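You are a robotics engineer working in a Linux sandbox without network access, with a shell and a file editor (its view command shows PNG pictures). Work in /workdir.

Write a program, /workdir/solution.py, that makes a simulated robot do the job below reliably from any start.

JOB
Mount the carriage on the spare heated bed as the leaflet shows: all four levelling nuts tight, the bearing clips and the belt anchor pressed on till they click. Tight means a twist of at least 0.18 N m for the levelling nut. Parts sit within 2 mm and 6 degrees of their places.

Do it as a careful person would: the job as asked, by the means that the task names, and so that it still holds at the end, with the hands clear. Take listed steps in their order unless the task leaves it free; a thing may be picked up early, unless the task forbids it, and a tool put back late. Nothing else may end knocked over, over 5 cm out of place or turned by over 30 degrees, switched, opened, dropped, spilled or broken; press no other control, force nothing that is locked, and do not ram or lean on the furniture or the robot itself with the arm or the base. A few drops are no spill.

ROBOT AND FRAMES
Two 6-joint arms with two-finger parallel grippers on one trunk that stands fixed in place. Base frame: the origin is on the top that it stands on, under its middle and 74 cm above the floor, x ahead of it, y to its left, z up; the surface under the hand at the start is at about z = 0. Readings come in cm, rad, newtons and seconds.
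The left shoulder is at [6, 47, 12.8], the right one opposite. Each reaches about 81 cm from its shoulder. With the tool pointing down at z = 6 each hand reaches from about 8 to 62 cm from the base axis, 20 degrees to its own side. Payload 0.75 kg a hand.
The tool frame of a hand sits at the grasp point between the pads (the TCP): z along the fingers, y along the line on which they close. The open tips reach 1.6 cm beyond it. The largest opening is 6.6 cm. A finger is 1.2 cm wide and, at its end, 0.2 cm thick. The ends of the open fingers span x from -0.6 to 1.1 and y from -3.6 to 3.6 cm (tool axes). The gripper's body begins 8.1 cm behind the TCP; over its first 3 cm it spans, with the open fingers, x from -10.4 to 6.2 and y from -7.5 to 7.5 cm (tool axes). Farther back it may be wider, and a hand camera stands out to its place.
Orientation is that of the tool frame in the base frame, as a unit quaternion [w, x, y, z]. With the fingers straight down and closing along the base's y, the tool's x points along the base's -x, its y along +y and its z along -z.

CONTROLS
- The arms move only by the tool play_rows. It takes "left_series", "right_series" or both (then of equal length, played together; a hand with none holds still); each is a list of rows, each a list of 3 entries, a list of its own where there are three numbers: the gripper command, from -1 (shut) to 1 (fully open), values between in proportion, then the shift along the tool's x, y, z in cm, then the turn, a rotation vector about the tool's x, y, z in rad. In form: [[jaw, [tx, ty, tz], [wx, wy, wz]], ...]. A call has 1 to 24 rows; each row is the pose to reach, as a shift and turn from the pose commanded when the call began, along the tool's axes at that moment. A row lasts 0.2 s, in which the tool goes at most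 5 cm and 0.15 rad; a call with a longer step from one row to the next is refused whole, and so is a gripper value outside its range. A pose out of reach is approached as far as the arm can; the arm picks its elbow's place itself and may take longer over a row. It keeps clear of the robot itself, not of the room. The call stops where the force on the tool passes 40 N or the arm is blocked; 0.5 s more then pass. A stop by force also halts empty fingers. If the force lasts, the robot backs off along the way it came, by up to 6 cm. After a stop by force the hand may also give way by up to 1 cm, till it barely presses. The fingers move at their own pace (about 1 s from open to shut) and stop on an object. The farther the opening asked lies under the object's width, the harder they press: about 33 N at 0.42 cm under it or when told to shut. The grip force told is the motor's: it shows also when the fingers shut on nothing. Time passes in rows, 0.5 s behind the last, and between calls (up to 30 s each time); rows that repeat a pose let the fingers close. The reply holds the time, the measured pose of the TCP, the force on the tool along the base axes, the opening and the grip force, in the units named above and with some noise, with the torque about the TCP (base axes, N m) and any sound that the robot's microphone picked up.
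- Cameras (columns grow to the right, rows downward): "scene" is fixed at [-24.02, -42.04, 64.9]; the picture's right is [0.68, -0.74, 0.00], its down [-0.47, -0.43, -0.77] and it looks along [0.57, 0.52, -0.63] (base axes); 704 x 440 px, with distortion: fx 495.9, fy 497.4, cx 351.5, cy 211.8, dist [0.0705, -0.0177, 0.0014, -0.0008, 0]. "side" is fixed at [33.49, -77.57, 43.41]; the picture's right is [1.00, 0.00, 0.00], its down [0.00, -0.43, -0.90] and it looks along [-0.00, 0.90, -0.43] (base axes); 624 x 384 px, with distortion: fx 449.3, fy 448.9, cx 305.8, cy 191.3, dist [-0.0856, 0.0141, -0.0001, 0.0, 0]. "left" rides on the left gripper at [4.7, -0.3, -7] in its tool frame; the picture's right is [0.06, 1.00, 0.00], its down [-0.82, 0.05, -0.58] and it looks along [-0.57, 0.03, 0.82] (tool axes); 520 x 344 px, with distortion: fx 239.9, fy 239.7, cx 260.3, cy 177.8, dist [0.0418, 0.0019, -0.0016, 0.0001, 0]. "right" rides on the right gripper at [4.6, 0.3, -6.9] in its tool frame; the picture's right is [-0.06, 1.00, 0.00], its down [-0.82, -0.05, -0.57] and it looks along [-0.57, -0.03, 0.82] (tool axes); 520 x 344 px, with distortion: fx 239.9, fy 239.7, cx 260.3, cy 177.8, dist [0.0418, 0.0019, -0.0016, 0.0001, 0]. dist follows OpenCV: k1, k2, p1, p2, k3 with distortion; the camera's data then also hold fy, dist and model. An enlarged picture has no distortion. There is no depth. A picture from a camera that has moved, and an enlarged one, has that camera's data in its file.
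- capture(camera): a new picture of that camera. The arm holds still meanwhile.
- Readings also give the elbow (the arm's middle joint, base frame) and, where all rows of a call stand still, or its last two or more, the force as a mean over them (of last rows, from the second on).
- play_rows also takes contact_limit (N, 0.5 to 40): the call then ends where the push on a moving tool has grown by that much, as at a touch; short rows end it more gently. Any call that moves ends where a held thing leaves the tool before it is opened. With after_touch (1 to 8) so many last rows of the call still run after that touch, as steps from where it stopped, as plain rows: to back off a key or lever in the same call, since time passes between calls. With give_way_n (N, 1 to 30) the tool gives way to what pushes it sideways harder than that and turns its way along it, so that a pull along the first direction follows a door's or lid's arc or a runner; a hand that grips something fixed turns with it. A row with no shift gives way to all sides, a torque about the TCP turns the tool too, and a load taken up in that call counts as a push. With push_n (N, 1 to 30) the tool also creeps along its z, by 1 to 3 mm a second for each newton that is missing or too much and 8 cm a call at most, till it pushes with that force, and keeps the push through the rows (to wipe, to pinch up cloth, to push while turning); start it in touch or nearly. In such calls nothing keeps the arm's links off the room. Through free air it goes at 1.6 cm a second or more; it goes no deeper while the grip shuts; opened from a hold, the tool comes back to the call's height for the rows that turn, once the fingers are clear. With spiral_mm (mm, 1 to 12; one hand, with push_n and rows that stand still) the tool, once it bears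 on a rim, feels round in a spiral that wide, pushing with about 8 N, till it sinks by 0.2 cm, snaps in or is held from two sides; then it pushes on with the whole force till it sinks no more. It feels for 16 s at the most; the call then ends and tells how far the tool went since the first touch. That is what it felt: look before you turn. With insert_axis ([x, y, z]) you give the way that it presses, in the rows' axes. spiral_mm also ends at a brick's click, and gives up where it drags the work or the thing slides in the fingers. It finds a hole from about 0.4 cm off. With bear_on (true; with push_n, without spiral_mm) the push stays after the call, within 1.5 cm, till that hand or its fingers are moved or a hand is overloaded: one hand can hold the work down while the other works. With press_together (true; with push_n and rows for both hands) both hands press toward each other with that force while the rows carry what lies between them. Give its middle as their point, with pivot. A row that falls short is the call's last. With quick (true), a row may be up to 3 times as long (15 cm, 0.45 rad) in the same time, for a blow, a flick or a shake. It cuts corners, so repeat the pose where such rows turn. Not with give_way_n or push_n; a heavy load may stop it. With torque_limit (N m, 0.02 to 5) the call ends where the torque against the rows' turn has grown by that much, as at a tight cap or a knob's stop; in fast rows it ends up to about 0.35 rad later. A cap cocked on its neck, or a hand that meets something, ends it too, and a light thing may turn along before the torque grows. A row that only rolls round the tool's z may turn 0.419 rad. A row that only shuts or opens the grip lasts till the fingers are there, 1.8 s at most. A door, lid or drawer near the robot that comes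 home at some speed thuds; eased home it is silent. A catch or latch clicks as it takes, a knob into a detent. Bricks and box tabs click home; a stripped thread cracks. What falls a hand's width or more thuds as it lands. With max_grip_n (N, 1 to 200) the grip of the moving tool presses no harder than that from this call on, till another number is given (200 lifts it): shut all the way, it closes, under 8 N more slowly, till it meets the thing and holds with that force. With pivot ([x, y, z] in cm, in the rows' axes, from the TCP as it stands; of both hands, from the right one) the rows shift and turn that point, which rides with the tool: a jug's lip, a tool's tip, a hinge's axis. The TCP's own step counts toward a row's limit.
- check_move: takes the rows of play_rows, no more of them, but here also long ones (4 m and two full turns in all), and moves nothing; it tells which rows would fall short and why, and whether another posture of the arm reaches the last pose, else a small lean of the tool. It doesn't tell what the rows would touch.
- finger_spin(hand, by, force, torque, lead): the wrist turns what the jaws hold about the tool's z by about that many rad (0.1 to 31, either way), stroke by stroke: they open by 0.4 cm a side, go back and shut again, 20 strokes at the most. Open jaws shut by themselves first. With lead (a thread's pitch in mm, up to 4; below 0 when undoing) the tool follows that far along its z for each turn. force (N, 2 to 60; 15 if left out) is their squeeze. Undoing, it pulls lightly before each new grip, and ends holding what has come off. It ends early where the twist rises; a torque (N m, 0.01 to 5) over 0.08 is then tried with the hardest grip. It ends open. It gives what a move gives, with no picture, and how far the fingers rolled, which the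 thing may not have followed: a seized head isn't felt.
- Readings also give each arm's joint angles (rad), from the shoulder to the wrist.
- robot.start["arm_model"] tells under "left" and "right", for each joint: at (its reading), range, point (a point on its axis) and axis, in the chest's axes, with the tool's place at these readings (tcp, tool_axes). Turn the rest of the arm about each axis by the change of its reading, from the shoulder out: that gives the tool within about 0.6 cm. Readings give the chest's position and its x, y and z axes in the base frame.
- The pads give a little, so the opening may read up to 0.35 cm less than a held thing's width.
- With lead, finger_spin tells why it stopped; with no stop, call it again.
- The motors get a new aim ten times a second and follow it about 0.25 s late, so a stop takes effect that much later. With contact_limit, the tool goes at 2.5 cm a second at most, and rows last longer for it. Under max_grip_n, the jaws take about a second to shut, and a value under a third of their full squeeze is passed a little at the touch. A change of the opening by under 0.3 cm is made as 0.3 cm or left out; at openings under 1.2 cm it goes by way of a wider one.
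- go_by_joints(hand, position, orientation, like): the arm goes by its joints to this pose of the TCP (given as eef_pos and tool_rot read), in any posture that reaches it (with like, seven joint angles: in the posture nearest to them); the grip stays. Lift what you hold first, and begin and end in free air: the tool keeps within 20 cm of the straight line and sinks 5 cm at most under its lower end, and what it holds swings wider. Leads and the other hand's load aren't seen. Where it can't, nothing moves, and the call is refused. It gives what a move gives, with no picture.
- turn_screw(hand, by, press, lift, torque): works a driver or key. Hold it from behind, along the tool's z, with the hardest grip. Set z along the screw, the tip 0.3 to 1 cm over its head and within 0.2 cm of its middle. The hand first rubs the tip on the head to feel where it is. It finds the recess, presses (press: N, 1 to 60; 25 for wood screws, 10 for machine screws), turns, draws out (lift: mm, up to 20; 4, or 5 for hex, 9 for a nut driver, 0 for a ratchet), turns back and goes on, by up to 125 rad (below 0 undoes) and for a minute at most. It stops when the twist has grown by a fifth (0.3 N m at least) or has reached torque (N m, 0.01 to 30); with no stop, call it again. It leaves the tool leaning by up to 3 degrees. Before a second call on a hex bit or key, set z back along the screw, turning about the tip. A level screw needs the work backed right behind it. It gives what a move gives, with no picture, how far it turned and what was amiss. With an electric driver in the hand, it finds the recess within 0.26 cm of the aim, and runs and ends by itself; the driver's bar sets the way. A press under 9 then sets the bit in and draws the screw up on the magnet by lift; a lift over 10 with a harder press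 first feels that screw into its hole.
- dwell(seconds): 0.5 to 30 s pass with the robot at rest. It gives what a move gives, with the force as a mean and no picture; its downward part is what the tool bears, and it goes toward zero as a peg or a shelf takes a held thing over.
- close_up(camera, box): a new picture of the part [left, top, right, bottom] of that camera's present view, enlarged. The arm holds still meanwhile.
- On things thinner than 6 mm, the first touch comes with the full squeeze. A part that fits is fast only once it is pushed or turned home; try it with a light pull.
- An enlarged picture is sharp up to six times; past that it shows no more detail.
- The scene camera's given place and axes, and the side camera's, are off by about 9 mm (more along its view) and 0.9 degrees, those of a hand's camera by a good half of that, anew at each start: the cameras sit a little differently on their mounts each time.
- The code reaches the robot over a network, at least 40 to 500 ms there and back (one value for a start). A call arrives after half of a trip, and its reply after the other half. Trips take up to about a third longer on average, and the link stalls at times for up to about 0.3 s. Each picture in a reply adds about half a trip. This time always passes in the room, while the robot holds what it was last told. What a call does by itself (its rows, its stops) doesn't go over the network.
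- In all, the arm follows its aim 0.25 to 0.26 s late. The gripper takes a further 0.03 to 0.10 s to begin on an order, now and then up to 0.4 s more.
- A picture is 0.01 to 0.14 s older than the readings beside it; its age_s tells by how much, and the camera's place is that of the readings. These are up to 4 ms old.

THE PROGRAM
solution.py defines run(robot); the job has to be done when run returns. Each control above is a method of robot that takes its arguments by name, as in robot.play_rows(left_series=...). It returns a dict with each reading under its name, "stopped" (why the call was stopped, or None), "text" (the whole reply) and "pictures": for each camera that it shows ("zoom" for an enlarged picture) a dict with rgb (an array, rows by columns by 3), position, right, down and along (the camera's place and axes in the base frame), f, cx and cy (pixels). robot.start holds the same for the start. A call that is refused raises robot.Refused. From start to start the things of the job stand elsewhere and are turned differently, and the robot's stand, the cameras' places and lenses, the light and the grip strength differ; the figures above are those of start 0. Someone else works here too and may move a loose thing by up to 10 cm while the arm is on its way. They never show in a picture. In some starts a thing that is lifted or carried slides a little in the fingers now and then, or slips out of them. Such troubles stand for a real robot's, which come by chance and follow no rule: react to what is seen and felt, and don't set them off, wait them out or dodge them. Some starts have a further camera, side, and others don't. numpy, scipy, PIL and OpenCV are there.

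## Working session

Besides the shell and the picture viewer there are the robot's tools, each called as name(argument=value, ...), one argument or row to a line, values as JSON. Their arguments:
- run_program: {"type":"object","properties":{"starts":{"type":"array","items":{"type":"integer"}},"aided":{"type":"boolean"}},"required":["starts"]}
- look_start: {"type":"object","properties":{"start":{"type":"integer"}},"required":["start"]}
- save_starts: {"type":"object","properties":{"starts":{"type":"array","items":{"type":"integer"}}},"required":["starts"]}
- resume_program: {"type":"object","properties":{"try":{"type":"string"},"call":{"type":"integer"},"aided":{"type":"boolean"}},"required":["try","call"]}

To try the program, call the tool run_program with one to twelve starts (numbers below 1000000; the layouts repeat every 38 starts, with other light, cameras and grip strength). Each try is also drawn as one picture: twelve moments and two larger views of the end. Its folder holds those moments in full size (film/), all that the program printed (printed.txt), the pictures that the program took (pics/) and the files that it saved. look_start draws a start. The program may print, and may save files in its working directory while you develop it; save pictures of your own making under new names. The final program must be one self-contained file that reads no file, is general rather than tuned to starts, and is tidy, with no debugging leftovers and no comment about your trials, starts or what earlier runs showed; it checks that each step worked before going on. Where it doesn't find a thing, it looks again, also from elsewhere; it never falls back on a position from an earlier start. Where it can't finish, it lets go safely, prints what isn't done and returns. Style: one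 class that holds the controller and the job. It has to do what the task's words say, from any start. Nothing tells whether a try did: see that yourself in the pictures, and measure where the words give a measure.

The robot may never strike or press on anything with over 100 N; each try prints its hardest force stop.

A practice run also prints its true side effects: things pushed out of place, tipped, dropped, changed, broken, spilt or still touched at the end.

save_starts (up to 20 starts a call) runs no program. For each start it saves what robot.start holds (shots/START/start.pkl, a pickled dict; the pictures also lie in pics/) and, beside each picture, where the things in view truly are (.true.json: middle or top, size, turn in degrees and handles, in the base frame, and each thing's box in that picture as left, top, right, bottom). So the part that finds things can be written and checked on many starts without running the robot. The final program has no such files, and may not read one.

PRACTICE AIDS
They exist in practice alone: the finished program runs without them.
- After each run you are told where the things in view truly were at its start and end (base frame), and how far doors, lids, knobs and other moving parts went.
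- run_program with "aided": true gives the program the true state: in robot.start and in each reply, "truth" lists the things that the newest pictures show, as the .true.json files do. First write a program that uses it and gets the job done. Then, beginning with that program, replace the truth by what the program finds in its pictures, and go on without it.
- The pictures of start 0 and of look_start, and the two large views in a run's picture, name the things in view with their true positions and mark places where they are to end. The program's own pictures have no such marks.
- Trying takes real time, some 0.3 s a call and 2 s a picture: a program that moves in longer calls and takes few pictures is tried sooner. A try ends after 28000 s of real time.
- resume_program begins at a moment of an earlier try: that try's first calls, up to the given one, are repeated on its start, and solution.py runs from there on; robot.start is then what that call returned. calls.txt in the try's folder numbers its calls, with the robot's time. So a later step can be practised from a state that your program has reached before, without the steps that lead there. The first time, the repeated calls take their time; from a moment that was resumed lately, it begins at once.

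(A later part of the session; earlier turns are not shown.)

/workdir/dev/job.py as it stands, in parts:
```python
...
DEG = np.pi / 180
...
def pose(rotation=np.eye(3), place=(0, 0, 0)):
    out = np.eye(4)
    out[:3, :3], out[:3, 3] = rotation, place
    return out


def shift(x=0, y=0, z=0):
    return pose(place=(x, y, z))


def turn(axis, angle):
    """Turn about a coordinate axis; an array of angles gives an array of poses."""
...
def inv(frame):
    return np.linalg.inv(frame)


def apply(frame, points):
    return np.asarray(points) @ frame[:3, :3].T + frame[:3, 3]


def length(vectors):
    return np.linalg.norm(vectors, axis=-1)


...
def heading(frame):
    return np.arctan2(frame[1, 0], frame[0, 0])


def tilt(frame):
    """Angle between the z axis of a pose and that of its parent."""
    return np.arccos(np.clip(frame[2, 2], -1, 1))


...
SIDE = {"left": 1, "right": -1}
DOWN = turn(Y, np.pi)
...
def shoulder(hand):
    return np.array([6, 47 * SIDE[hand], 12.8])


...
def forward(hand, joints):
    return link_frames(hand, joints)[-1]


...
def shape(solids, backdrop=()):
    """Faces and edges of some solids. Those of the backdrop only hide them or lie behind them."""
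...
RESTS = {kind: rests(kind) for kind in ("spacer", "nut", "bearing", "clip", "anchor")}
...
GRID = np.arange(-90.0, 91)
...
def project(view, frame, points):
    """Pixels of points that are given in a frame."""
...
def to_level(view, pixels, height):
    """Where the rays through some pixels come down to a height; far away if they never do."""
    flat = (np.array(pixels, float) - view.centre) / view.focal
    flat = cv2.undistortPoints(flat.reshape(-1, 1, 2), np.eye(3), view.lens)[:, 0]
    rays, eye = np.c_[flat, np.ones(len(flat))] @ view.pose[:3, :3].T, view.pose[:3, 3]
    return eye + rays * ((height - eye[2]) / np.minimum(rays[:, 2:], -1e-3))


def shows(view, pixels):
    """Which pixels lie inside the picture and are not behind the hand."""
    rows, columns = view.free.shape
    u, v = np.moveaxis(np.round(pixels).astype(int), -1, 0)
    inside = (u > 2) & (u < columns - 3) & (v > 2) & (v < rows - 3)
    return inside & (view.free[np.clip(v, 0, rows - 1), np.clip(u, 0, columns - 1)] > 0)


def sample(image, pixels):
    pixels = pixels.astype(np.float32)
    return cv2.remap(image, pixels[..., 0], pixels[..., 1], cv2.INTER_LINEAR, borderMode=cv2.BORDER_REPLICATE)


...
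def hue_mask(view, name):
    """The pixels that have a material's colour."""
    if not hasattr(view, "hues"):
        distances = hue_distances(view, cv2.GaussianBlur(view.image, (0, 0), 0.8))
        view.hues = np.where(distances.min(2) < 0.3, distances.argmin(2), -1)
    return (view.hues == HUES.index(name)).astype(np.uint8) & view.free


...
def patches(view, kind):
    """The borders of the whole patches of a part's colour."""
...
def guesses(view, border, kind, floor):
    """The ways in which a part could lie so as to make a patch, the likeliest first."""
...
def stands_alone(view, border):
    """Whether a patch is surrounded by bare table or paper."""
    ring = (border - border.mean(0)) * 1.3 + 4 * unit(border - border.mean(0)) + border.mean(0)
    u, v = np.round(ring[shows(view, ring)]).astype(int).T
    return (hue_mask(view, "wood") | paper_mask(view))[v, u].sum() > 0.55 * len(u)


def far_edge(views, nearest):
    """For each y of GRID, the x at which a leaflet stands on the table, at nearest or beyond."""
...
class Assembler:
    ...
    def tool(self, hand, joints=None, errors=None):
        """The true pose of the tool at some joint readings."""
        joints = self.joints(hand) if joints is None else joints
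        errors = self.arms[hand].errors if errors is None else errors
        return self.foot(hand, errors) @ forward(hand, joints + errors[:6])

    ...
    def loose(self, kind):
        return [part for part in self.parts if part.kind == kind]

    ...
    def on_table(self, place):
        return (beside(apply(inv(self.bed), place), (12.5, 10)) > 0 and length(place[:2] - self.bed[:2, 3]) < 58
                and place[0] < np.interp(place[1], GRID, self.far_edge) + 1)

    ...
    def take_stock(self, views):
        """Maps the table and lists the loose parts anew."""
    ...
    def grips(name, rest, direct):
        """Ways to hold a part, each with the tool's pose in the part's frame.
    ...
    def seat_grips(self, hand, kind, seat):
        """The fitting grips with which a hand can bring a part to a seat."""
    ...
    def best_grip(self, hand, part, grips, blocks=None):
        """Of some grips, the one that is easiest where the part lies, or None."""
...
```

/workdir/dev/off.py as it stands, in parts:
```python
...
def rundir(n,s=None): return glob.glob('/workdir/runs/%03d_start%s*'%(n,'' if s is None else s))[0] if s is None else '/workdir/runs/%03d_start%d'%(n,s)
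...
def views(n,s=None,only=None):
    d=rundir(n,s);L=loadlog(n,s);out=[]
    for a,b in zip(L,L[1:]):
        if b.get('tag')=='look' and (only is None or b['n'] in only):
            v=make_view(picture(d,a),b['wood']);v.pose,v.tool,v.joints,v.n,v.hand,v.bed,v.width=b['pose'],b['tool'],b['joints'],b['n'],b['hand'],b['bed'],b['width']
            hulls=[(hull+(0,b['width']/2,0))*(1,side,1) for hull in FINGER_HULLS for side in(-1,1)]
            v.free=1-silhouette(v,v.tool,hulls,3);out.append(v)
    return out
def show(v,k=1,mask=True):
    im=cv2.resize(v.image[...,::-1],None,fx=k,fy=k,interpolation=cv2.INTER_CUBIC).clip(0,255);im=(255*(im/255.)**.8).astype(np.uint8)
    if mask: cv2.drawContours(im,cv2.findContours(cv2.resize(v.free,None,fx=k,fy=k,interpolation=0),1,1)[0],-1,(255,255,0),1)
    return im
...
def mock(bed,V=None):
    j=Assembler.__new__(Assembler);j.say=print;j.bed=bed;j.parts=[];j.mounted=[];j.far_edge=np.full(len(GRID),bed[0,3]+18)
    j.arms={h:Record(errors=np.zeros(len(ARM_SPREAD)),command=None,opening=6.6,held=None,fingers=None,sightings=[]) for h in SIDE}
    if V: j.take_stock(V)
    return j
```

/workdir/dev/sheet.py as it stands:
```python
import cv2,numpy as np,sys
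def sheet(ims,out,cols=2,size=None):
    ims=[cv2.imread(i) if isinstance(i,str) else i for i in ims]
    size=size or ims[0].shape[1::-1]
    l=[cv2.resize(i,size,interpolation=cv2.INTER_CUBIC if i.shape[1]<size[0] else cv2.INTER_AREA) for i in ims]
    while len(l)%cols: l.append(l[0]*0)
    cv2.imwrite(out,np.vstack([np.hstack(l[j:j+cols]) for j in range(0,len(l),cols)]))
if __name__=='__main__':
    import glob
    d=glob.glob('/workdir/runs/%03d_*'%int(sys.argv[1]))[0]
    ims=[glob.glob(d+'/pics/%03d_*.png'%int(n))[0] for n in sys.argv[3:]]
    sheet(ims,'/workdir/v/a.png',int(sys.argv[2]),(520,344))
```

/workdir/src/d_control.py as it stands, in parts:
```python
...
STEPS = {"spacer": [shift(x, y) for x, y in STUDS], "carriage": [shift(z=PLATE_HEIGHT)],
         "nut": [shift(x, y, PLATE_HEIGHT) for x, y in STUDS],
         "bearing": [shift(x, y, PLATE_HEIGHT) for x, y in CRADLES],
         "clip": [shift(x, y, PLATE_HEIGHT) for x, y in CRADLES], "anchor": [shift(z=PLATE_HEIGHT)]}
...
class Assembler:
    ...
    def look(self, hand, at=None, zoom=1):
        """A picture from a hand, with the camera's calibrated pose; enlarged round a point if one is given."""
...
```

View /workdir/v/a.png

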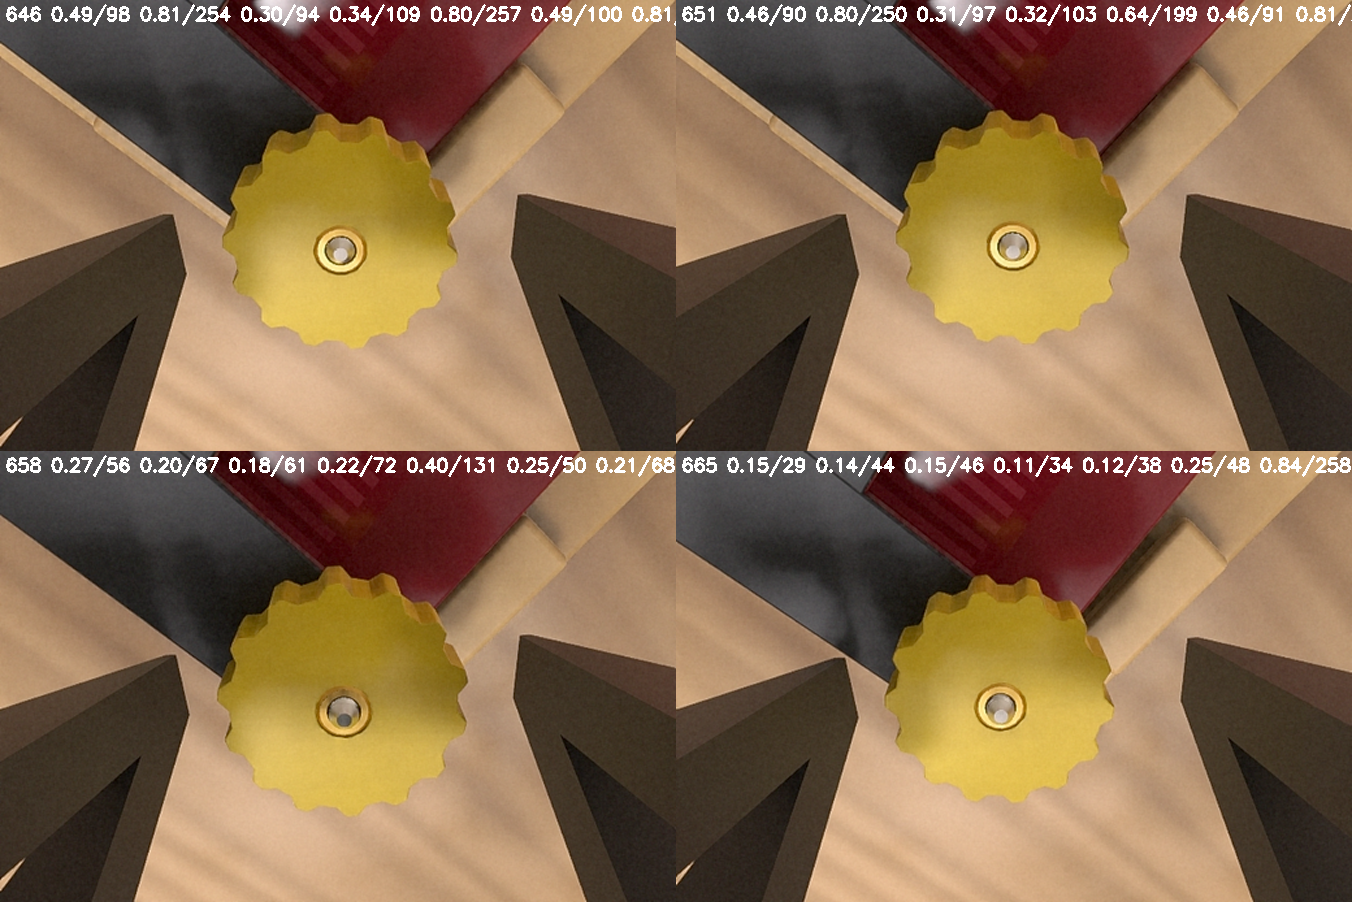

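```bash
cd /workdir/dev; cat > sk.py <<'E'
import glob,re,numpy as np,sys
np.set_printoptions(precision=2,suppress=True,linewidth=200)
rows=[]
def vec(s): return np.array(s.split(),float)
for f in sorted(glob.glob('/workdir/runs/0[345]*/dev.txt')):
    if int(f.split('/')[3][:3])<int(sys.argv[1]): continue
    last=None;grip=None;stroke=None
    for l in open(f):
        m=re.match(r'\[(\d+) \d+s\] +(.*)',l)
        if not m: continue
        n,t=int(m[1]),m[2]
        if t.startswith('sight nut'):
            sc=float(t.split()[2].split('/')[0]);v=vec(re.search(r'\[(.*?)\]',t)[1])
            if sc>0.4:
                if last is not None and stroke is not None: rows.append((f.split('/')[3],n,last,v,grip,stroke))
                last=v;stroke=None
        elif t.startswith('grip'): grip=vec(re.search(r'\[(.*?)\]',t)[1])
        elif t.startswith('stroke'): stroke=(t.split()[1],vec(re.search(r'\[(.*?)\]',t)[1]),t.split(']')[1].split()[:2])
        elif t.startswith(('==','AMISS','tighten')): last=None if not t.startswith('tighten') else last; stroke=None
d=np.array([r[3][2]-r[2][2] for r in rows]);print(len(rows),np.histogram(d,[-1,-.3,-.2,-.1,-.05,0,.05,.1,.2,.3,1]))
for r in rows:
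    if r[3][2]-r[2][2]>0.07 or r[3][2]-r[2][2]<-0.25: print(r[0],r[1],r[2][:5],r[3][:5],r[4],r[5])
h=np.array([r[5][1][2]-r[4][2] for r in rows]);print(np.histogram(h,[-1,-.3,-.2,-.1,-.05,0,.05,.1,.2,.3,1]))
g=np.array([r[4] for r in rows]);print(np.percentile(g,[1,10,50,90,99],axis=0))
E
python sk.py 30
```

```text
1308 (array([  0,   2,  18, 737, 490,  54,   3,   3,   0,   1]), array([-1.  , -0.3 , -0.2 , -0.1 , -0.05,  0.  ,  0.05,  0.1 ,  0.2 ,  0.3 ,  1.  ]))
040_start111 451 [-0.08  0.04  0.08  0.3   0.5 ] [-0.04 -0.01  0.19  0.06  0.52] [0.19 0.04 1.99] ('True', array([0.21, 0.06, 1.98]), ['-2.2', '3.27'])
042_start61 362 [-0.11  0.14  0.39  2.82  1.01] [-0.05  0.08  0.51  0.52  0.34] [ 0.25 -0.01  2.22] ('False', array([ 0.24, -0.06,  2.16]), ['2.69', '3.2'])
042_start62 349 [-0.05  0.07  0.47  0.42  0.52] [-0.02  0.05  0.55  0.15  0.64] [0.31 0.03 2.2 ] ('False', array([ 0.27, -0.04,  1.88]), ['2.69', '3.2'])
042_start62 354 [-0.02  0.05  0.55  0.15  0.64] [-0.03  0.04  0.3  -0.03  0.56] [ 0.23 -0.01  2.04] ('False', array([ 0.25, -0.  ,  2.1 ]), ['2.69', '3.22'])
043_start127 658 [-0.03  0.03  0.25 -0.15  0.57] [-0.03 -0.07  0.76  1.37  1.95] [ 0.3  -0.08  1.89] ('False', array([ 0.35, -0.06,  1.93]), ['2.7', '3.23'])
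043_start33 493 [-0.04  0.04  0.01  0.44  0.33] [-0.04  0.06  0.11  0.57  0.43] [ 0.27 -0.01  1.96] ('False', array([0.21, 0.03, 2.08]), ['2.69', '3.24'])
(array([  2,   1,  10,  69, 230, 620, 235, 116,  18,   7]), array([-1.  , -0.3 , -0.2 , -0.1 , -0.05,  0.  ,  0.05,  0.1 ,  0.2 ,  0.3 ,  1.  ]))
[[ 0.07 -0.11  1.82]
 [ 0.18 -0.05  1.92]
 [ 0.27  0.01  2.07]
 [ 0.38  0.05  2.18]
 [ 0.58  0.15  2.23]]
```

```bash
cd /workdir/dev; cat g.py; cat > sk2.py <<'E'
from off import *
import re
def vec(s): return np.array(s.split(),float)
R=[]
for d in sorted(glob.glob('/workdir/runs/04[0-3]*')):
    if not os.path.exists(d+'/log.pkl'): continue
    L=pickle.load(open(d+'/log.pkl','rb'))
    looks={e['n']:e for e in L if e.get('tag')=='look'};calls={e['n']:e for e in L if 'r' in e}
    grip=None
    for l in open(d+'/dev.txt'):
        m=re.match(r'\[(\d+) \d+s\] +(.*)',l)
        if not m: continue
        n,t=int(m[1]),m[2]
        if t.startswith('sight nut'): look=looks.get(n); sv=vec(re.search(r'\[(.*?)\]',t)[1])
        elif t.startswith('grip'): grip=vec(re.search(r'\[(.*?)\]',t)[1]);gn=n
        elif t.startswith('stroke False') and look:
            h=look['hand'];q=np.array(calls[gn]['r'][h+'_joint angles'])[[0,1,3,4,5,6]]
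            T=look['tool']@inv(forward(h,look['joints']))@forward(h,q)
            s=vec(re.search(r'\[(.*?)\]',t)[1]);q2=np.array(calls[n]['r'][h+'_joint angles'])[[0,1,3,4,5,6]]
            R.append((d[-12:],n,h,np.r_[s[2]-grip[2],grip,T[2,:2]*57,tilt(T@DOWN)*57,sv[2],length(T[:2,3]-shoulder(h)[:2]),(q2-q)[:5]*1000]))
pickle.dump(R,open('sk2.pkl','wb'))
E
python sk2.py; python - <<'E'
import pickle,numpy as np
np.set_printoptions(precision=2,suppress=True,linewidth=200)
R=pickle.load(open('/workdir/dev/sk2.pkl','rb'));A=np.array([r[3] for r in R]);print(len(A))
for lo,hi in((0,1),(1,2),(2,3),(3,4),(4,9)):
    k=(A[:,6]>=lo)&(A[:,6]<hi)
    if k.any(): print('tilt',lo,k.sum(),A[k,0].mean().round(3),A[k,0].std().round(3))
for lo,hi in((30,45),(45,50),(50,54),(54,58),(58,70)):
    k=(A[:,8]>=lo)&(A[:,8]<hi)
    if k.any(): print('rad',lo,k.sum(),A[k,0].mean().round(3),A[k,0].std().round(3))
for r in R:
    if abs(r[3][0])>0.22 or (r[0].endswith('127') and r[1]==655): print(r[:3],r[3])
E
```

```text
from off import *
n,s,a,b=map(int,sys.argv[1:5]);L=loadlog(n,s)
for e in L:
    if 'r' in e and a<=e['n']<=b:
        r=e['r'];k=e.get('k',e.get('args',{}))
        hand=sys.argv[5]
        print(e['n'],e.get('c',e.get('name')),r.get('clock'),r.get(hand+'_eef_pos'),r.get(hand+'_wrist_force'),r.get(hand+'_gripper_width'),r.get(hand+'_gripper_force'),np.array(r.get(hand+'_joint angles',[0])),r.get('stopped'),r.get('heard'))Traceback (most recent call last):
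  File "<stdin>", line 3, in <module>
FileNotFoundError: [Errno 2] No such file or directory: '/workdir/dev/sk2.pkl'
```

```bash
cd /workdir; mv sk2.pkl dev/; python - <<'E'
import pickle,numpy as np
np.set_printoptions(precision=2,suppress=True,linewidth=200)
R=pickle.load(open('/workdir/dev/sk2.pkl','rb'));A=np.array([r[3] for r in R]);print(len(A))
for lo,hi in((0,1),(1,2),(2,3),(3,4),(4,9)):
    k=(A[:,6]>=lo)&(A[:,6]<hi)
    if k.any(): print('tilt',lo,k.sum(),A[k,0].mean().round(3),A[k,0].std().round(3))
for lo,hi in((30,45),(45,50),(50,54),(54,58),(58,70)):
    k=(A[:,8]>=lo)&(A[:,8]<hi)
    if k.any(): print('rad',lo,k.sum(),A[k,0].mean().round(3),A[k,0].std().round(3))
for lo,hi in((1.7,1.9),(1.9,2),(2,2.1),(2.1,2.2),(2.2,2.4)):
    k=(A[:,3]>=lo)&(A[:,3]<hi)
    if k.any(): print('depth',lo,k.sum(),A[k,0].mean().round(3),A[k,0].std().round(3))
for r in R:
    if abs(r[3][0])>0.22 or (r[0].endswith('127') and r[1]==655): print(r[:3],r[3])
E
```

```text
938
tilt 0 595 0.027 0.06
tilt 1 260 0.035 0.075
tilt 2 58 0.056 0.064
tilt 3 13 0.038 0.086
tilt 4 12 0.093 0.12
rad 30 272 0.039 0.037
rad 45 382 0.028 0.049
rad 50 48 0.048 0.079
rad 54 164 0.033 0.123
rad 58 16 -0.022 0.032
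depth 1.7 59 0.051 0.083
depth 1.9 187 0.046 0.077
depth 2 341 0.032 0.055
depth 2.1 314 0.026 0.062
depth 2.2 37 -0.016 0.09
('040_start111', 438, 'right') [  0.45   0.18   0.03   1.96   1.71   0.59   1.81   0.12  57.52   0.     0.   -18.    -2.    18.  ]
('/042_start54', 496, 'right') [  0.31   0.27   0.1    2.1    3.9   -1.78   4.29   0.19  57.88 -10.    -3.    -6.    -5.    21.  ]
('/042_start54', 515, 'right') [ 0.26  0.32  0.13  2.19  3.24 -2.96  4.39  0.09 57.83 -7.    0.   -7.   -1.   23.  ]
('/042_start55', 349, 'left') [ 0.24  0.28 -0.03  2.    0.03 -0.19  0.2   0.49 53.72  4.    0.   -7.    0.    2.  ]
('/042_start58', 452, 'right') [  0.27   0.29   0.     2.15   1.89  -0.51   1.95   0.28  57.76  -4.     2.   -13.    -6.     9.  ]
('/042_start58', 472, 'right') [  0.34   0.42  -0.01   1.91   2.09  -0.61   2.18   0.16  57.76  -4.     2.   -12.    -4.     7.  ]
('/042_start62', 346, 'right') [ -0.32   0.31   0.03   2.2    0.09   0.29   0.3    0.47  57.25  -4.    -2.    14.    -1.   -18.  ]
('/042_start63', 403, 'right') [  0.28   0.49  -0.03   2.03  -0.21   0.57   0.61   0.25  57.74  -3.     2.   -12.    -5.     1.  ]
('043_start127', 389, 'right') [  0.51   0.23  -0.01   1.98   1.06  -0.29   1.1    0.24  57.31  -2.    -2.   -16.    -1.    12.  ]
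('043_start127', 395, 'right') [ 0.27  0.39 -0.03  1.88  1.06 -0.2   1.07  0.18 57.24 -4.    0.   -9.   -2.    7.  ]
('043_start127', 655, 'right') [ 0.04  0.3  -0.08  1.89  1.87  0.5   1.93  0.25 49.35 -3.    0.   -2.    0.    0.  ]
('/043_start29', 584, 'left') [  0.31   0.33   0.02   1.85   0.6   -0.35   0.7    0.39  52.55   3.    -2.   -10.     0.     9.  ]
('/043_start34', 448, 'right') [  0.22   0.28   0.02   2.13   4.04  -1.07   4.18   0.34  57.89  -3.     3.   -13.    -4.     5.  ]
('/043_start37', 399, 'right') [ 0.23  0.15  0.04  1.99 -0.3  -0.37  0.48  0.45 57.73  0.   -9.   12.   -4.   -7.  ]
('/043_start37', 442, 'right') [ -0.33   0.27  -0.02   2.03  -1.18   0.88   1.48   0.37  57.63  -3.     0.    12.     1.   -14.  ]
('/043_start37', 488, 'right') [ 0.37  0.24 -0.01  2.16 -0.82 -0.17  0.84  0.22 57.59 -1.   -4.   -7.   -3.    2.  ]
```

```bash
cd /workdir/dev; cat > t27.py <<'E'
from off import *
V=[v for v in views(43,27,range(33,76)) if v.n in(33,37,39,43,67,69,71,73,75)]
sheet([show(v,1) for v in V[-4:]],'/workdir/v/a.png',2)
j=mock(V[-1].bed);j.surveys=0;j.take_stock(V)
print(j.far_edge[60:90])
for v in V:
    for b in patches(v,'anchor'):
        g=guesses(v,b,'anchor',0)
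        print(v.n,len(b),stands_alone(v,b),to_level(v,[b.mean(0)],0.8),[(round(x.share,2),x.pose[:2,3]) for x in g[:1]], g and j.on_table(g[0].pose[:3,3]))
E
python t27.py
```

```text
[79.5 79.5 79.5 79.5 79.5 79.5 79.5 79.5 79.5 79.5 79.5 79.5 79.5 79.5 79.5 79.5 66.5 65.5 65.5 65.5 65.5 65.5 59.5 59.5 59.5 59.5 59.5 59.5 59.5 59.5]
33 22 True [[76.87 22.64  0.8 ]] [(np.float64(0.42), array([76.61, 22.61]))] False
33 30 False [[68.27 28.98  0.8 ]] [(np.float64(0.51), array([67.81, 28.83]))] False
33 20 False [[68.94 13.08  0.8 ]] [(np.float64(0.38), array([68.85, 13.11]))] False
33 17 False [[66.63 -2.18  0.8 ]] [] []
43 20 True [[75.42 15.79  0.8 ]] [(np.float64(0.41), array([75.46, 15.81]))] False
43 27 True [[67.68 25.2   0.8 ]] [(np.float64(0.43), array([67.29, 25.34]))] False
67 33 True [[ 67.97 -10.92   0.8 ]] [(np.float64(0.89), array([ 67.67, -10.97]))] False
69 38 True [[ 67.96 -10.97   0.8 ]] [(np.float64(0.86), array([ 67.74, -10.98]))] False
71 42 True [[ 67.93 -10.84   0.8 ]] [(np.float64(0.87), array([ 67.67, -10.9 ]))] False
73 47 True [[ 67.83 -11.02   0.8 ]] [(np.float64(0.9), array([ 67.63, -11.06]))] False
75 53 True [[ 67.63 -11.09   0.8 ]] [(np.float64(0.91), array([ 67.35, -11.16]))] False
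```

View /workdir/v/a.png

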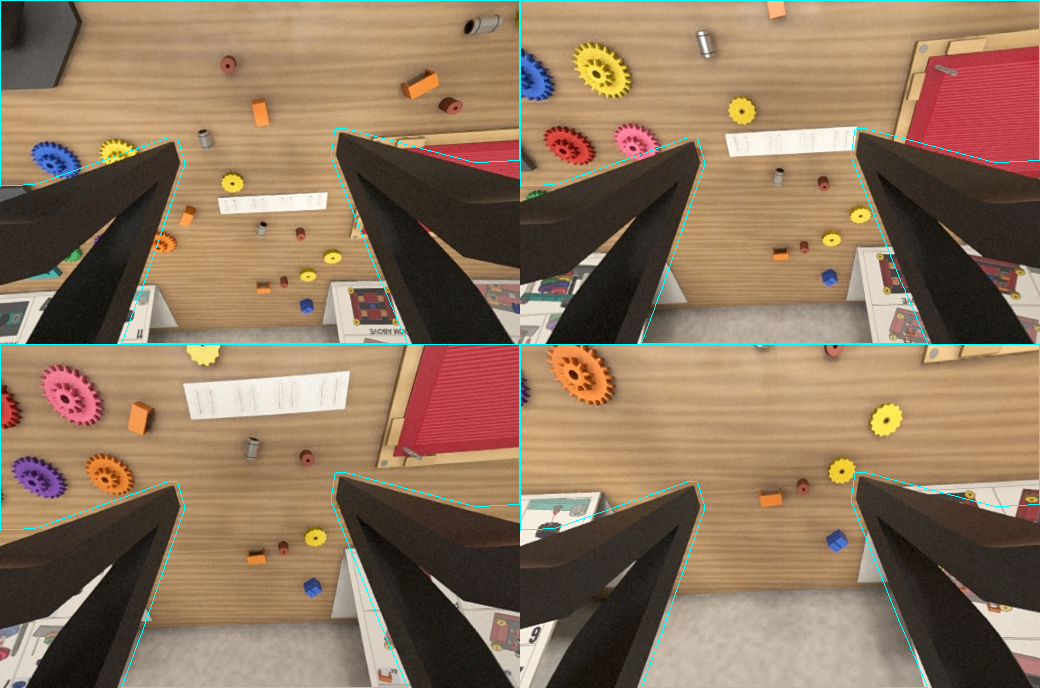

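```bash
cd /workdir/dev; cat > t27.py <<'E'
from off import *
V=[v for v in views(43,27,range(33,76)) if v.n in(33,37,39,43,67,69,71,73,75)]
j=mock(V[-1].bed);j.surveys=0;j.take_stock(V)
cells = np.stack(np.broadcast_arrays(GRID[:, None], GRID, 0), -1)
votes = np.zeros(cells.shape[:2]);ims=[]
for view in V:
    pixels, green = project(view, np.eye(4), cells), view.image[..., 1]
    pale = hue_mask(view, "bearing") & (green > 0.7 * np.median(green[view.free > 0]))
    votes += shows(view, pixels) * sample((pale & view.unknown) - 2.0 * hue_mask(view, "wood"), pixels)
print('   ',GRID[72:88].astype(int))
for x in range(56,78): print(x,' '.join('%4.1f'%a for a in votes[x+90,72:88]))
print(j.far_edge[72:88])
xs=np.arange(45,85,.1);ys=np.arange(-35,15,.1)
c=np.stack(np.broadcast_arrays(xs[:,None],ys,0),-1)
for view in V:
    p=project(view,np.eye(4),c);im=(sample(view.image,p)*shows(view,p)[...,None])[::-1,::-1,::-1].astype(np.uint8).copy()
    if im.mean()>20: cv2.putText(im,str(view.n),(5,20),0,.6,(255,255,255),2);ims.append(im)
sheet(ims,'/workdir/v/a.png',3)
E
python t27.py
```

```text
    [-18 -17 -16 -15 -14 -13 -12 -11 -10  -9  -8  -7  -6  -5  -4  -3]
56 -10.0 -10.0 -10.0 -10.0 -10.0 -6.8  0.0  0.0  0.0 -10.0 -10.0 -10.0 -8.0 -8.0 -8.0 -8.0
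57 -10.0 -10.0 -9.3 -10.0 -10.0 -5.7  0.0  0.0  0.0 -7.5 -8.0 -8.0 -8.0 -8.0 -8.0 -8.0
58 -10.0 -6.8  0.0 -10.0 -10.0 -9.7 -1.9 -0.1 -2.0 -7.1 -8.0 -8.0 -8.0 -6.0 -7.8 -8.0
59 -10.0 -7.0  0.0 -10.0 -10.0 -10.0 -6.6 -5.0 -6.9 -8.0 -8.0 -8.0 -7.9 -3.8 -3.8 -4.3
60 -10.0 -10.0 -2.5 -10.0 -10.0 -10.0 -10.0 -10.0 -10.0 -8.0 -8.0 -8.0  3.7  4.0  3.0  3.0
61 -10.0 -10.0 -6.0 -10.0 -10.0 -10.0 -10.0 -10.0 -10.0 -8.0 -8.0 -8.0  4.0  4.0  3.0  3.0
62 -10.0 -10.0 -9.9 -10.0 -10.0 -10.0 -10.0 -10.0 -10.0 -10.0 -8.0 -8.0  4.0  4.0  3.0  3.0
63 -10.0 -10.0 -10.0 -10.0 -10.0 -10.0 -10.0 -10.0 -10.0 -10.0 -8.0 -8.0  4.0  4.0  4.0  3.0
64 -10.0 -10.0 -10.0 -10.0 -10.0 -10.0 -10.0 -10.0 -10.0 -10.0 -9.9 -8.0  4.0  4.0  4.0  3.0
65 -10.0 -10.0 -10.0 -10.0 -10.0 -10.0 -10.0 -10.0 -10.0 -10.0 -10.0 -8.0  4.0  4.0  4.0  4.0
66 -10.0 -10.0 -10.0 -10.0 -10.0 -10.0 -8.5  1.1 -8.1 -10.0 -10.0 -8.0  4.0  4.0  4.0  4.0
67 -10.0 -10.0 -10.0 -10.0 -10.0 -10.0  0.5  0.0  0.0 -10.0 -10.0 -10.0  4.0  4.0  4.0  4.0
68 -10.0 -10.0 -10.0 -10.0 -10.0 -10.0  0.0  0.0  0.0 -8.2 -10.0 -10.0  4.0  4.0  4.0  4.0
69 -10.0 -10.0 -10.0 -10.0 -10.0 -10.0  0.0  0.0  0.0  2.5 -10.0 -10.0  5.0  4.0  4.0  4.0
70 -10.0 -10.0 -10.0 -10.0 -10.0 -10.0  0.1  0.0  0.8 -0.2 -10.0 -10.0  5.0  4.0  4.0  4.0
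71 -10.0 -10.0 -10.0 -10.0 -10.0 -10.0 -1.9 -1.2 -1.1 -2.9 -10.0 -10.0  5.0  5.0  4.0  4.0
72 -10.0 -10.0 -10.0 -10.0 -10.0 -10.0 -4.5 -2.2 -3.1 -2.9 -10.0 -10.0  5.0  5.0  4.0  4.0
73 -10.0 -10.0 -10.0 -10.0 -10.0 -10.0 -6.2 -3.8 -4.7 -7.1 -10.0 -10.0  5.0  5.0  4.6  4.0
74 -10.0 -10.0 -10.0 -10.0 -10.0 -10.0 -10.0 -7.0 -7.2 -10.0 -10.0 -10.0  5.0  5.0  5.0  4.0
75 -10.0 -10.0 -10.0 -10.0 -10.0 -10.0 -10.0 -10.0 -10.0 -10.0 -10.0 -10.0  5.0  5.0  5.0  4.1
76 -10.0 -10.0 -10.0 -10.0 -10.0 -10.0 -10.0 -10.0 -10.0 -10.0 -9.0 -9.0  6.0  6.0  6.0  6.0
77 -10.0 -10.0 -10.0 -10.0 -10.0 -10.0 -10.0 -10.0 -10.0 -9.4 -9.0 -9.0  6.0  6.0  6.0  6.0
[79.5 79.5 79.5 79.5 66.5 65.5 65.5 65.5 65.5 65.5 59.5 59.5 59.5 59.5 59.5 59.5]
```

View /workdir/v/a.png

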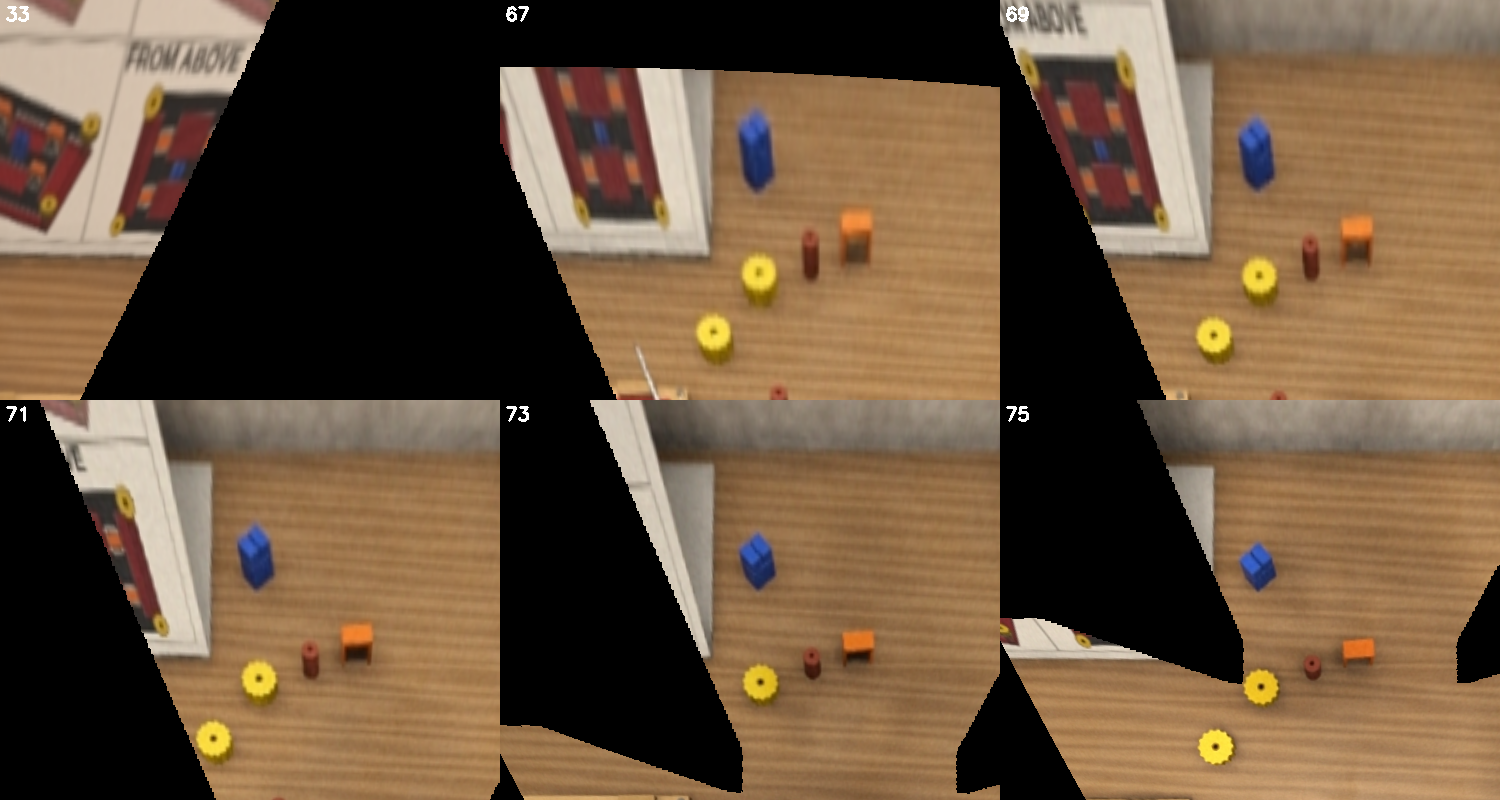

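```bash
cd /workdir; cp -r src src_043; cat dev/ed.py; cp dev/job.py dev/job_old.py
python - <<'E'
import sys;sys.path.insert(0,'/workdir/dev')
from ed import *
p='/workdir/src/c_vision.py';s=open(p).read()
s=s.replace('''        votes += shows(view, pixels) * sample((pale & view.unknown) - 2.0 * hue_mask(view, "wood"), pixels)
    blocked = cv2.morphologyEx((votes > 0).astype(np.uint8), cv2.MORPH_CLOSE, np.ones((3, 5)))
    blocked = cv2.morphologyEx(blocked, cv2.MORPH_OPEN, np.ones((1, 9)))
''','''        pale = cv2.morphologyEx(pale & view.unknown, cv2.MORPH_OPEN, np.ones((3, 3)))
        votes += shows(view, pixels) * sample(pale - 2.0 * hue_mask(view, "wood"), pixels)
    blocked = cv2.morphologyEx((votes > 0).astype(np.uint8), cv2.MORPH_CLOSE, np.ones((3, 5)))
    blocked = cv2.morphologyEx(blocked & (votes > -3), cv2.MORPH_OPEN, np.ones((1, 9)))
''')
open(p,'w').write(s)
E
cat src/[a-z]_*.py > dev/job.py
cat > dev/t27.py <<'E'
from off import *
import job_old,re
for d in sorted(glob.glob('/workdir/runs/04[0-3]*')):
    if not os.path.exists(d+'/log.pkl') or not os.path.exists(d+'/dev.txt'): continue
    n,s=int(d.split('/')[-1][:3]),int(d.split('start')[-1])
    l=[l for l in open(d+'/dev.txt') if "('ca'" in l]
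    if not l: continue
    last=int(re.match(r'\[(\d+)',l[0])[1])
    V=views(n,s,range(last+1))
    V=[v for v in V if v.bed is not None and abs(v.tool[2,3]-22)<4 and length(apply(v.tool,(0,0,23))[2:])<0.8]
    V=[v for v in V][-11:]
    j=mock(V[-1].bed);j.surveys=0;j.take_stock(V)
    old=job_old.far_edge(V,j.bed[0,3]+13);new=j.far_edge;k=slice(50,135)
    dd=(new-old)[k];c={kind:len(j.loose(kind)) for kind in RESTS}
    far=max(j.parts,key=lambda p:min(length(p.pose[:2,3]-shoulder(h)[:2]) for h in SIDE))
    print(n,s,len(V),list(c.values()),'diff',[(int(y),int(a),int(b)) for y,a,b in zip(GRID[k],old[k],new[k]) if abs(a-b)>1.5][:8],far.kind,far.pose[:2,3])
E
cd dev; timeout 560 python t27.py
```

```text
def sub(f,*pairs):
    f='/workdir/src/'+f if '/' not in f else f
    s=open(f).read()
    for a,b in zip(pairs[::2],pairs[1::2]):
        assert a in s,(f,a[:70]);s=s.replace(a,b)
    open(f,'w').write(s)
def between(f,a,b,new):
    f='/workdir/src/'+f if '/' not in f else f
    s=open(f).read();i=s.index(a);j=len(s) if b is None else s.index(b,i+1)
    open(f,'w').write(s[:i]+new+s[j:])
40 105 10 [4, 4, 4, 4, 1] diff [] clip [ 62.57 -10.07]
40 111 10 [4, 4, 4, 4, 1] diff [] bearing [ 61.45 -13.54]
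40 112 10 [4, 4, 4, 4, 1] diff [(37, 54, 79), (38, 54, 79), (39, 54, 79), (40, 54, 79), (41, 54, 79), (42, 54, 79), (43, 54, 79), (44, 54, 79)] nut [51.42  4.36]
40 80 10 [4, 4, 5, 4, 1] diff [] bearing [52.21  0.83]
40 82 10 [4, 4, 4, 4, 1] diff [] clip [47.95  1.92]
40 83 10 [4, 4, 4, 4, 1] diff [] nut [49.62 -0.76]
40 84 10 [4, 4, 3, 4, 1] diff [] nut [49.91 -3.4 ]
40 86 10 [4, 4, 4, 4, 1] diff [] nut [51.79  1.5 ]
40 88 10 [4, 4, 4, 4, 1] diff [] clip [53.36 -3.7 ]
40 89 10 [4, 4, 4, 4, 1] diff [] clip [52.84 -3.71]
40 94 10 [4, 5, 4, 4, 1] diff [] nut [53.1   0.98]
40 98 10 [4, 4, 5, 4, 1] diff [(36, 61, 63)] clip [ 67.65 -16.93]
41 0 10 [4, 4, 4, 4, 1] diff [] nut [47.79  0.29]
41 1 10 [4, 4, 5, 4, 1] diff [] clip [46.66 -1.22]
42 49 10 [4, 4, 5, 4, 1] diff [] bearing [48.15 -4.36]
42 53 10 [4, 4, 5, 4, 1] diff [(-19, 60, 79), (-18, 60, 79), (-17, 60, 79), (-16, 60, 79), (-15, 60, 79), (28, 47, 57), (29, 47, 57), (30, 47, 57)] nut [52.11  0.37]
42 54 10 [4, 4, 4, 4, 1] diff [] clip [53.03 -3.7 ]
42 55 10 [4, 4, 4, 4, 1] diff [] spacer [49.66 -0.85]
42 57 10 [4, 4, 4, 4, 1] diff [] nut [51.72 -0.39]
42 58 10 [4, 4, 4, 2, 1] diff [] nut [51.16  5.54]
42 59 10 [4, 4, 4, 4, 2] diff [] nut [52.66  1.7 ]
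42 61 10 [4, 4, 4, 4, 1] diff [] spacer [55.36 -0.43]
42 62 10 [4, 4, 4, 4, 1] diff [] clip [50.07  1.69]
42 63 10 [4, 4, 4, 4, 1] diff [] clip [54.41  3.87]
42 89 10 [4, 4, 4, 4, 1] diff [] clip [52.86 -3.67]
42 94 10 [4, 5, 4, 5, 1] diff [] nut [53.09  0.94]
43 127 10 [4, 4, 4, 4, 1] diff [] clip [52.77 -3.73]
43 26 10 [4, 4, 4, 5, 1] diff [] clip [54.47 -3.99]
43 27 10 [4, 4, 4, 4, 1] diff [(-14, 66, 79), (-13, 65, 79), (-12, 65, 79), (-11, 65, 79), (-10, 65, 79), (-9, 65, 79)] anchor [ 67.34 -11.16]
43 28 10 [4, 4, 5, 4, 1] diff [] bearing [48.48  3.78]
43 29 10 [4, 4, 4, 4, 1] diff [] clip [ 62.53 -10.06]
43 30 10 [4, 4, 6, 4, 1] diff [] bearing [56.81 -5.3 ]
43 31 10 [4, 4, 4, 4, 1] diff [] clip [ 54.45 -10.16]
43 32 10 [4, 4, 5, 4, 1] diff [(32, 59, 61)] bearing [57.74 -4.13]
43 33 10 [4, 4, 5, 4, 1] diff [] nut [52.3   0.69]
43 34 10 [4, 6, 4, 4, 1] diff [] nut [50.43 -3.85]
43 37 10 [4, 4, 4, 4, 1] diff [] bearing [47.4   0.61]
43 48 10 [4, 4, 4, 3, 1] diff [] nut [51.84  1.49]
```

```bash
cd /workdir/dev; cat > t27.py <<'E'
from off import *
import job_old,re
ims=[]
for n,s in((40,112),(42,53)):
    d=rundir(n,s);l=[l for l in open(d+'/dev.txt') if "('ca'" in l]
    last=int(re.match(r'\[(\d+)',l[0])[1])
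    V=views(n,s,range(last+1))
    V=[v for v in V if v.bed is not None and abs(v.tool[2,3]-22)<4 and length(apply(v.tool,(0,0,23))[2:])<0.8][-11:]
    j=mock(V[-1].bed);j.surveys=0;j.take_stock(V)
    old=job_old.far_edge(V,j.bed[0,3]+13);new=j.far_edge
    xs=np.arange(35,85,.15);ys=np.arange(-45,65,.15)
    c=np.stack(np.broadcast_arrays(xs[:,None],ys,0),-1);acc=np.zeros(c.shape);w=np.zeros(c.shape[:2])
    for view in V:
        p=project(view,np.eye(4),c);m=shows(view,p)/length(c-view.pose[:3,3])**6;acc+=sample(view.image,p)*m[...,None];w+=m
    im=(acc/np.maximum(w,1e-30)[...,None])[...,::-1].astype(np.uint8).copy()
    for e,col in((old,(0,0,255)),(new,(0,255,0))):
        for y,x in zip(GRID,e): cv2.circle(im,(int((y+45)/.15),int((x-35)/.15)),3 if e is old else 2,col,-1)
    ims.append(cv2.resize(im[::-1,::-1],None,fx=1.4,fy=1.4))
sheet(ims,'/workdir/v/a.png',1)
E
python t27.py
```

```text
(no output)
```

View /workdir/v/a.png

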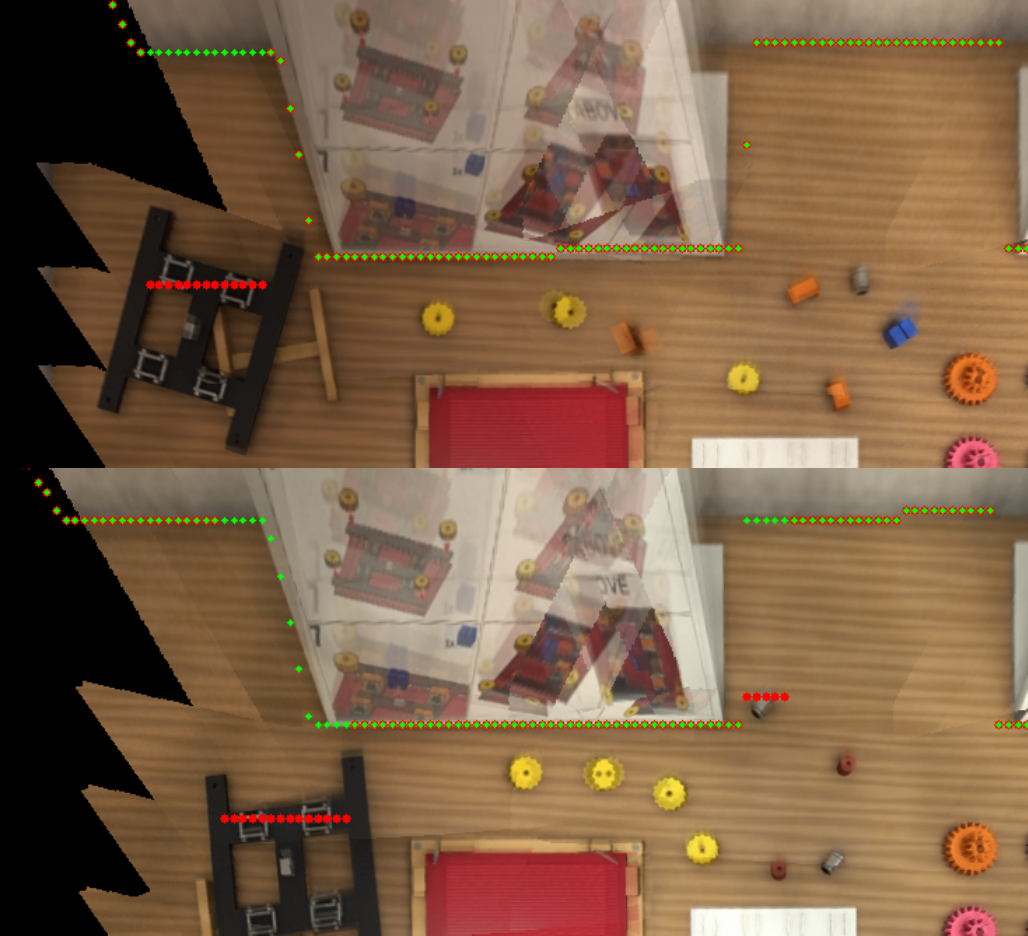

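```bash
cd /workdir/dev; cat > t27.py <<'E'
from off import *
V=[v for v in views(43,27,range(33,76)) if v.n in(33,37,39,43,67,69,71,73,75)]
j=mock(V[-1].bed);j.surveys=0;j.failures=[];j.take_stock(V)
print(j.far_edge[72:88])
a,=j.loose('anchor');j.parts=[a];print(heading(a.pose)*57)
fit={h:j.seat_grips(h,'anchor',STEPS['anchor'][0]) for h in SIDE}
for kind in('anchor','clip','bearing','nut','spacer'):
  for xy in((67.35,-11.1),(70,-11),(64,-10.5),(72,-16)):
    out=[]
    for ang in range(0,180,15):
        p=Record(kind=kind,rest=RESTS[kind][0],pose=shift(*xy)@turn(Z,ang*DEG));j.parts=[p]
        g=j.best_grip('right',p,j.grips(kind,p.rest,False))
        out.append('-' if g is None else '%d/%d'%(g.style[0],g.cost))
        if p.rest.round: break
    print(kind,xy,*out)
E
timeout 500 python t27.py
```

```text
[79.5 79.5 79.5 79.5 79.5 79.5 79.5 79.5 79.5 79.5 59.5 59.5 59.5 59.5 59.5 59.5]
131.31857292005336
anchor (67.35, -11.1) -38/11 -38/7 -45/4 -45/5 -45/6 38/9 -38/11 -38/7 -45/4 -45/5 -45/6 38/9
anchor (70, -11) - -45/12 -45/8 -45/6 -45/10 -45/14 - -45/12 -45/8 -45/6 -45/10 -45/14
anchor (64, -10.5) 38/9 -30/6 -38/3 -38/4 -38/4 -45/6 38/9 -38/6 -45/4 -38/4 -38/4 -45/6
anchor (72, -16) -45/7 -45/5 -45/5 -45/6 -45/9 -45/10 -45/7 -45/5 -45/5 -45/6 -45/9 -45/10
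clip (67.35, -11.1) -38/12 -38/8 -45/5 -45/6 -45/7 38/10 -38/11 -38/7 -45/4 -45/5 -45/6 38/9
clip (70, -11) - -45/13 -45/9 -45/7 -45/11 - - -45/12 -45/8 -45/6 -45/10 -
clip (64, -10.5) 38/9 -30/7 -38/4 -38/5 -38/5 -45/7 38/10 -45/8 -45/5 -38/4 -38/4 -45/6
clip (72, -16) -45/8 -45/6 -45/6 -45/7 -45/10 -45/10 -45/7 -45/5 -45/5 -45/6 -45/9 -45/11
bearing (67.35, -11.1) -38/11 -38/8 -45/4 -45/5 -45/6 38/9 -38/12 -38/9 -45/5 -45/6 -45/7 38/10
bearing (70, -11) - -45/13 -45/9 -45/6 -45/10 - - -45/14 -45/10 -45/7 -45/11 -
bearing (64, -10.5) 38/10 -38/7 -45/4 -38/4 38/4 38/6 38/9 -30/8 -38/5 -38/5 38/5 38/7
bearing (72, -16) -45/9 -45/5 -45/5 -45/6 -45/10 -45/13 -45/10 -45/6 -45/6 -45/7 -45/11 -45/13
nut (67.35, -11.1) -45/5
nut (70, -11) -45/6
nut (64, -10.5) -38/4
nut (72, -16) -45/5
spacer (67.35, -11.1) -45/4
spacer (70, -11) -45/6
spacer (64, -10.5) -38/3
spacer (72, -16) -45/5
```

```bash
cd /workdir/dev; cat exp/full.py exp/common.py; ls -t exp | head -20; ls ../runs/043_start127; cat exp/$(ls -t exp | head -1); cat harness.py | head -50
```

```text
def experiment(j):
    j.work()
def setup(j):
    for h in SIDE: j.resync(h)
    for h in SIDE: j.park(h)
    j.find_bed();V=[]
    for h in SIDE:
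        j.calibrate(h);j.adjust();V+=j.survey(h)
        if h=='left': c=j.find_carriage()
    j.take_stock(V)
    j.say(j.bed[:3,3],j.far_edge[20:160:5]);j.say([(p.kind,*p.pose[:2,3].round(1).tolist()) for p in j.parts])
    j.snapshot('cal')
e6.py
e5.py
e4.py
full.py
e3.py
common.py
e2.py
e1.py
calls.txt
dev.txt
film
film.png
log.pkl
pics
printed.txt
solution.py
def tip(j,part,target):
    kind=part.kind;top=(part.rest.frame@inv(target.frame))[:3,2]
    pseudo=Record(**{**vars(part.rest),'righted':target,'side':round(np.arctan2(top[1],top[0])/DEG)%360})
    grips=j.grips(kind,pseudo,True);rest=part.rest
    for _ in range(4):
        hand=next((h for h in ('right','left') if j.best_grip(h,part,grips)),None)
        if hand and j.pick(hand,part,grips):
            held=j.arms[hand].held;held.offset,held.rest=held.offset@held.rest.frame@inv(target.frame),target
            j.put_down(hand,{});return hand,j.parts[-1]
        if not any(p is part for p in j.parts) or part.rest is not rest: j.say('tip lost');return None,None
        m=j.grips(kind,part.rest,False);hand=next((h for h in ('right','left') if j.best_grip(h,part,m)),None)
        if hand and j.pick(hand,part,m): j.put_down(hand,{h:grips for h in SIDE});part=j.parts[-1]
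    return None,None
def experiment(j):
    j.prepare()
    odd=j.robot.start['left_eef_pos'][0]==33.01
    todo=[('spacer',[1]),('clip',[1]),('anchor',[2]),('anchor',[1,3])] if odd else [('bearing',[1]),('clip',[2]),('clip',[1,3]),('anchor',[1])]
    for kind,chain in todo:
        j.say('=====',kind,chain)
        part=min(j.loose(kind),key=lambda p:length(p.pose[:2,3]-(22,-5)))
        for r in chain:
            hand,part=tip(j,part,RESTS[kind][r])
            if part is None: break
            j.say('tipped',r,part.pose[:3,3],heading(part.pose)/DEG)
        if part is None: continue
        others=[p for p in j.loose(kind) if p is not part]
        j.look_for(hand,part)
        hidden=[p for p in j.loose(kind) if length(p.pose[:2,3]-part.pose[:2,3])>4]
        for p in hidden: p.kind='x'+kind
        j.say('noticed',[p.pose[:3,3] for p in j.loose(kind)])
        try:
            hand=j.fetch(kind,STEPS[kind][0]);j.say('fetched',hand);j.look(hand);j.put_down(hand,{});j.look(hand)
        except RuntimeError as e: j.say(e)
        for p in hidden: p.kind=kind
    j.clear_hands()
import pickle, time, numpy as np
class Logged:
    def __init__(s,robot):
        s._r=robot;s.start=robot.start;s.Refused=robot.Refused;s.log=[];s.n=0;s.t0=time.time()
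    def __getattr__(s,name):
        f=getattr(s._r,name)
        def g(**kw):
            try: r=f(**kw)
            except s.Refused as e:
                s.log.append(dict(n=s.n,name=name,kw=kw,refused=str(e)));raise
            s.n+=1
            rr={k:v for k,v in r.items() if k!='pictures'}
            rr['pictures']={c:{k:v for k,v in p.items() if k!='rgb'} for c,p in r.get('pictures',{}).items()}
            s.log.append(dict(n=s.n,name=name,kw=kw,r=rr,t=time.time()-s.t0));return r
        return g
    def note(s,tag,**kw): s.log.append(dict(n=s.n,name='note',tag=tag,**kw))
    def save(s): pickle.dump(s.log,open('log.pkl','wb'))
```

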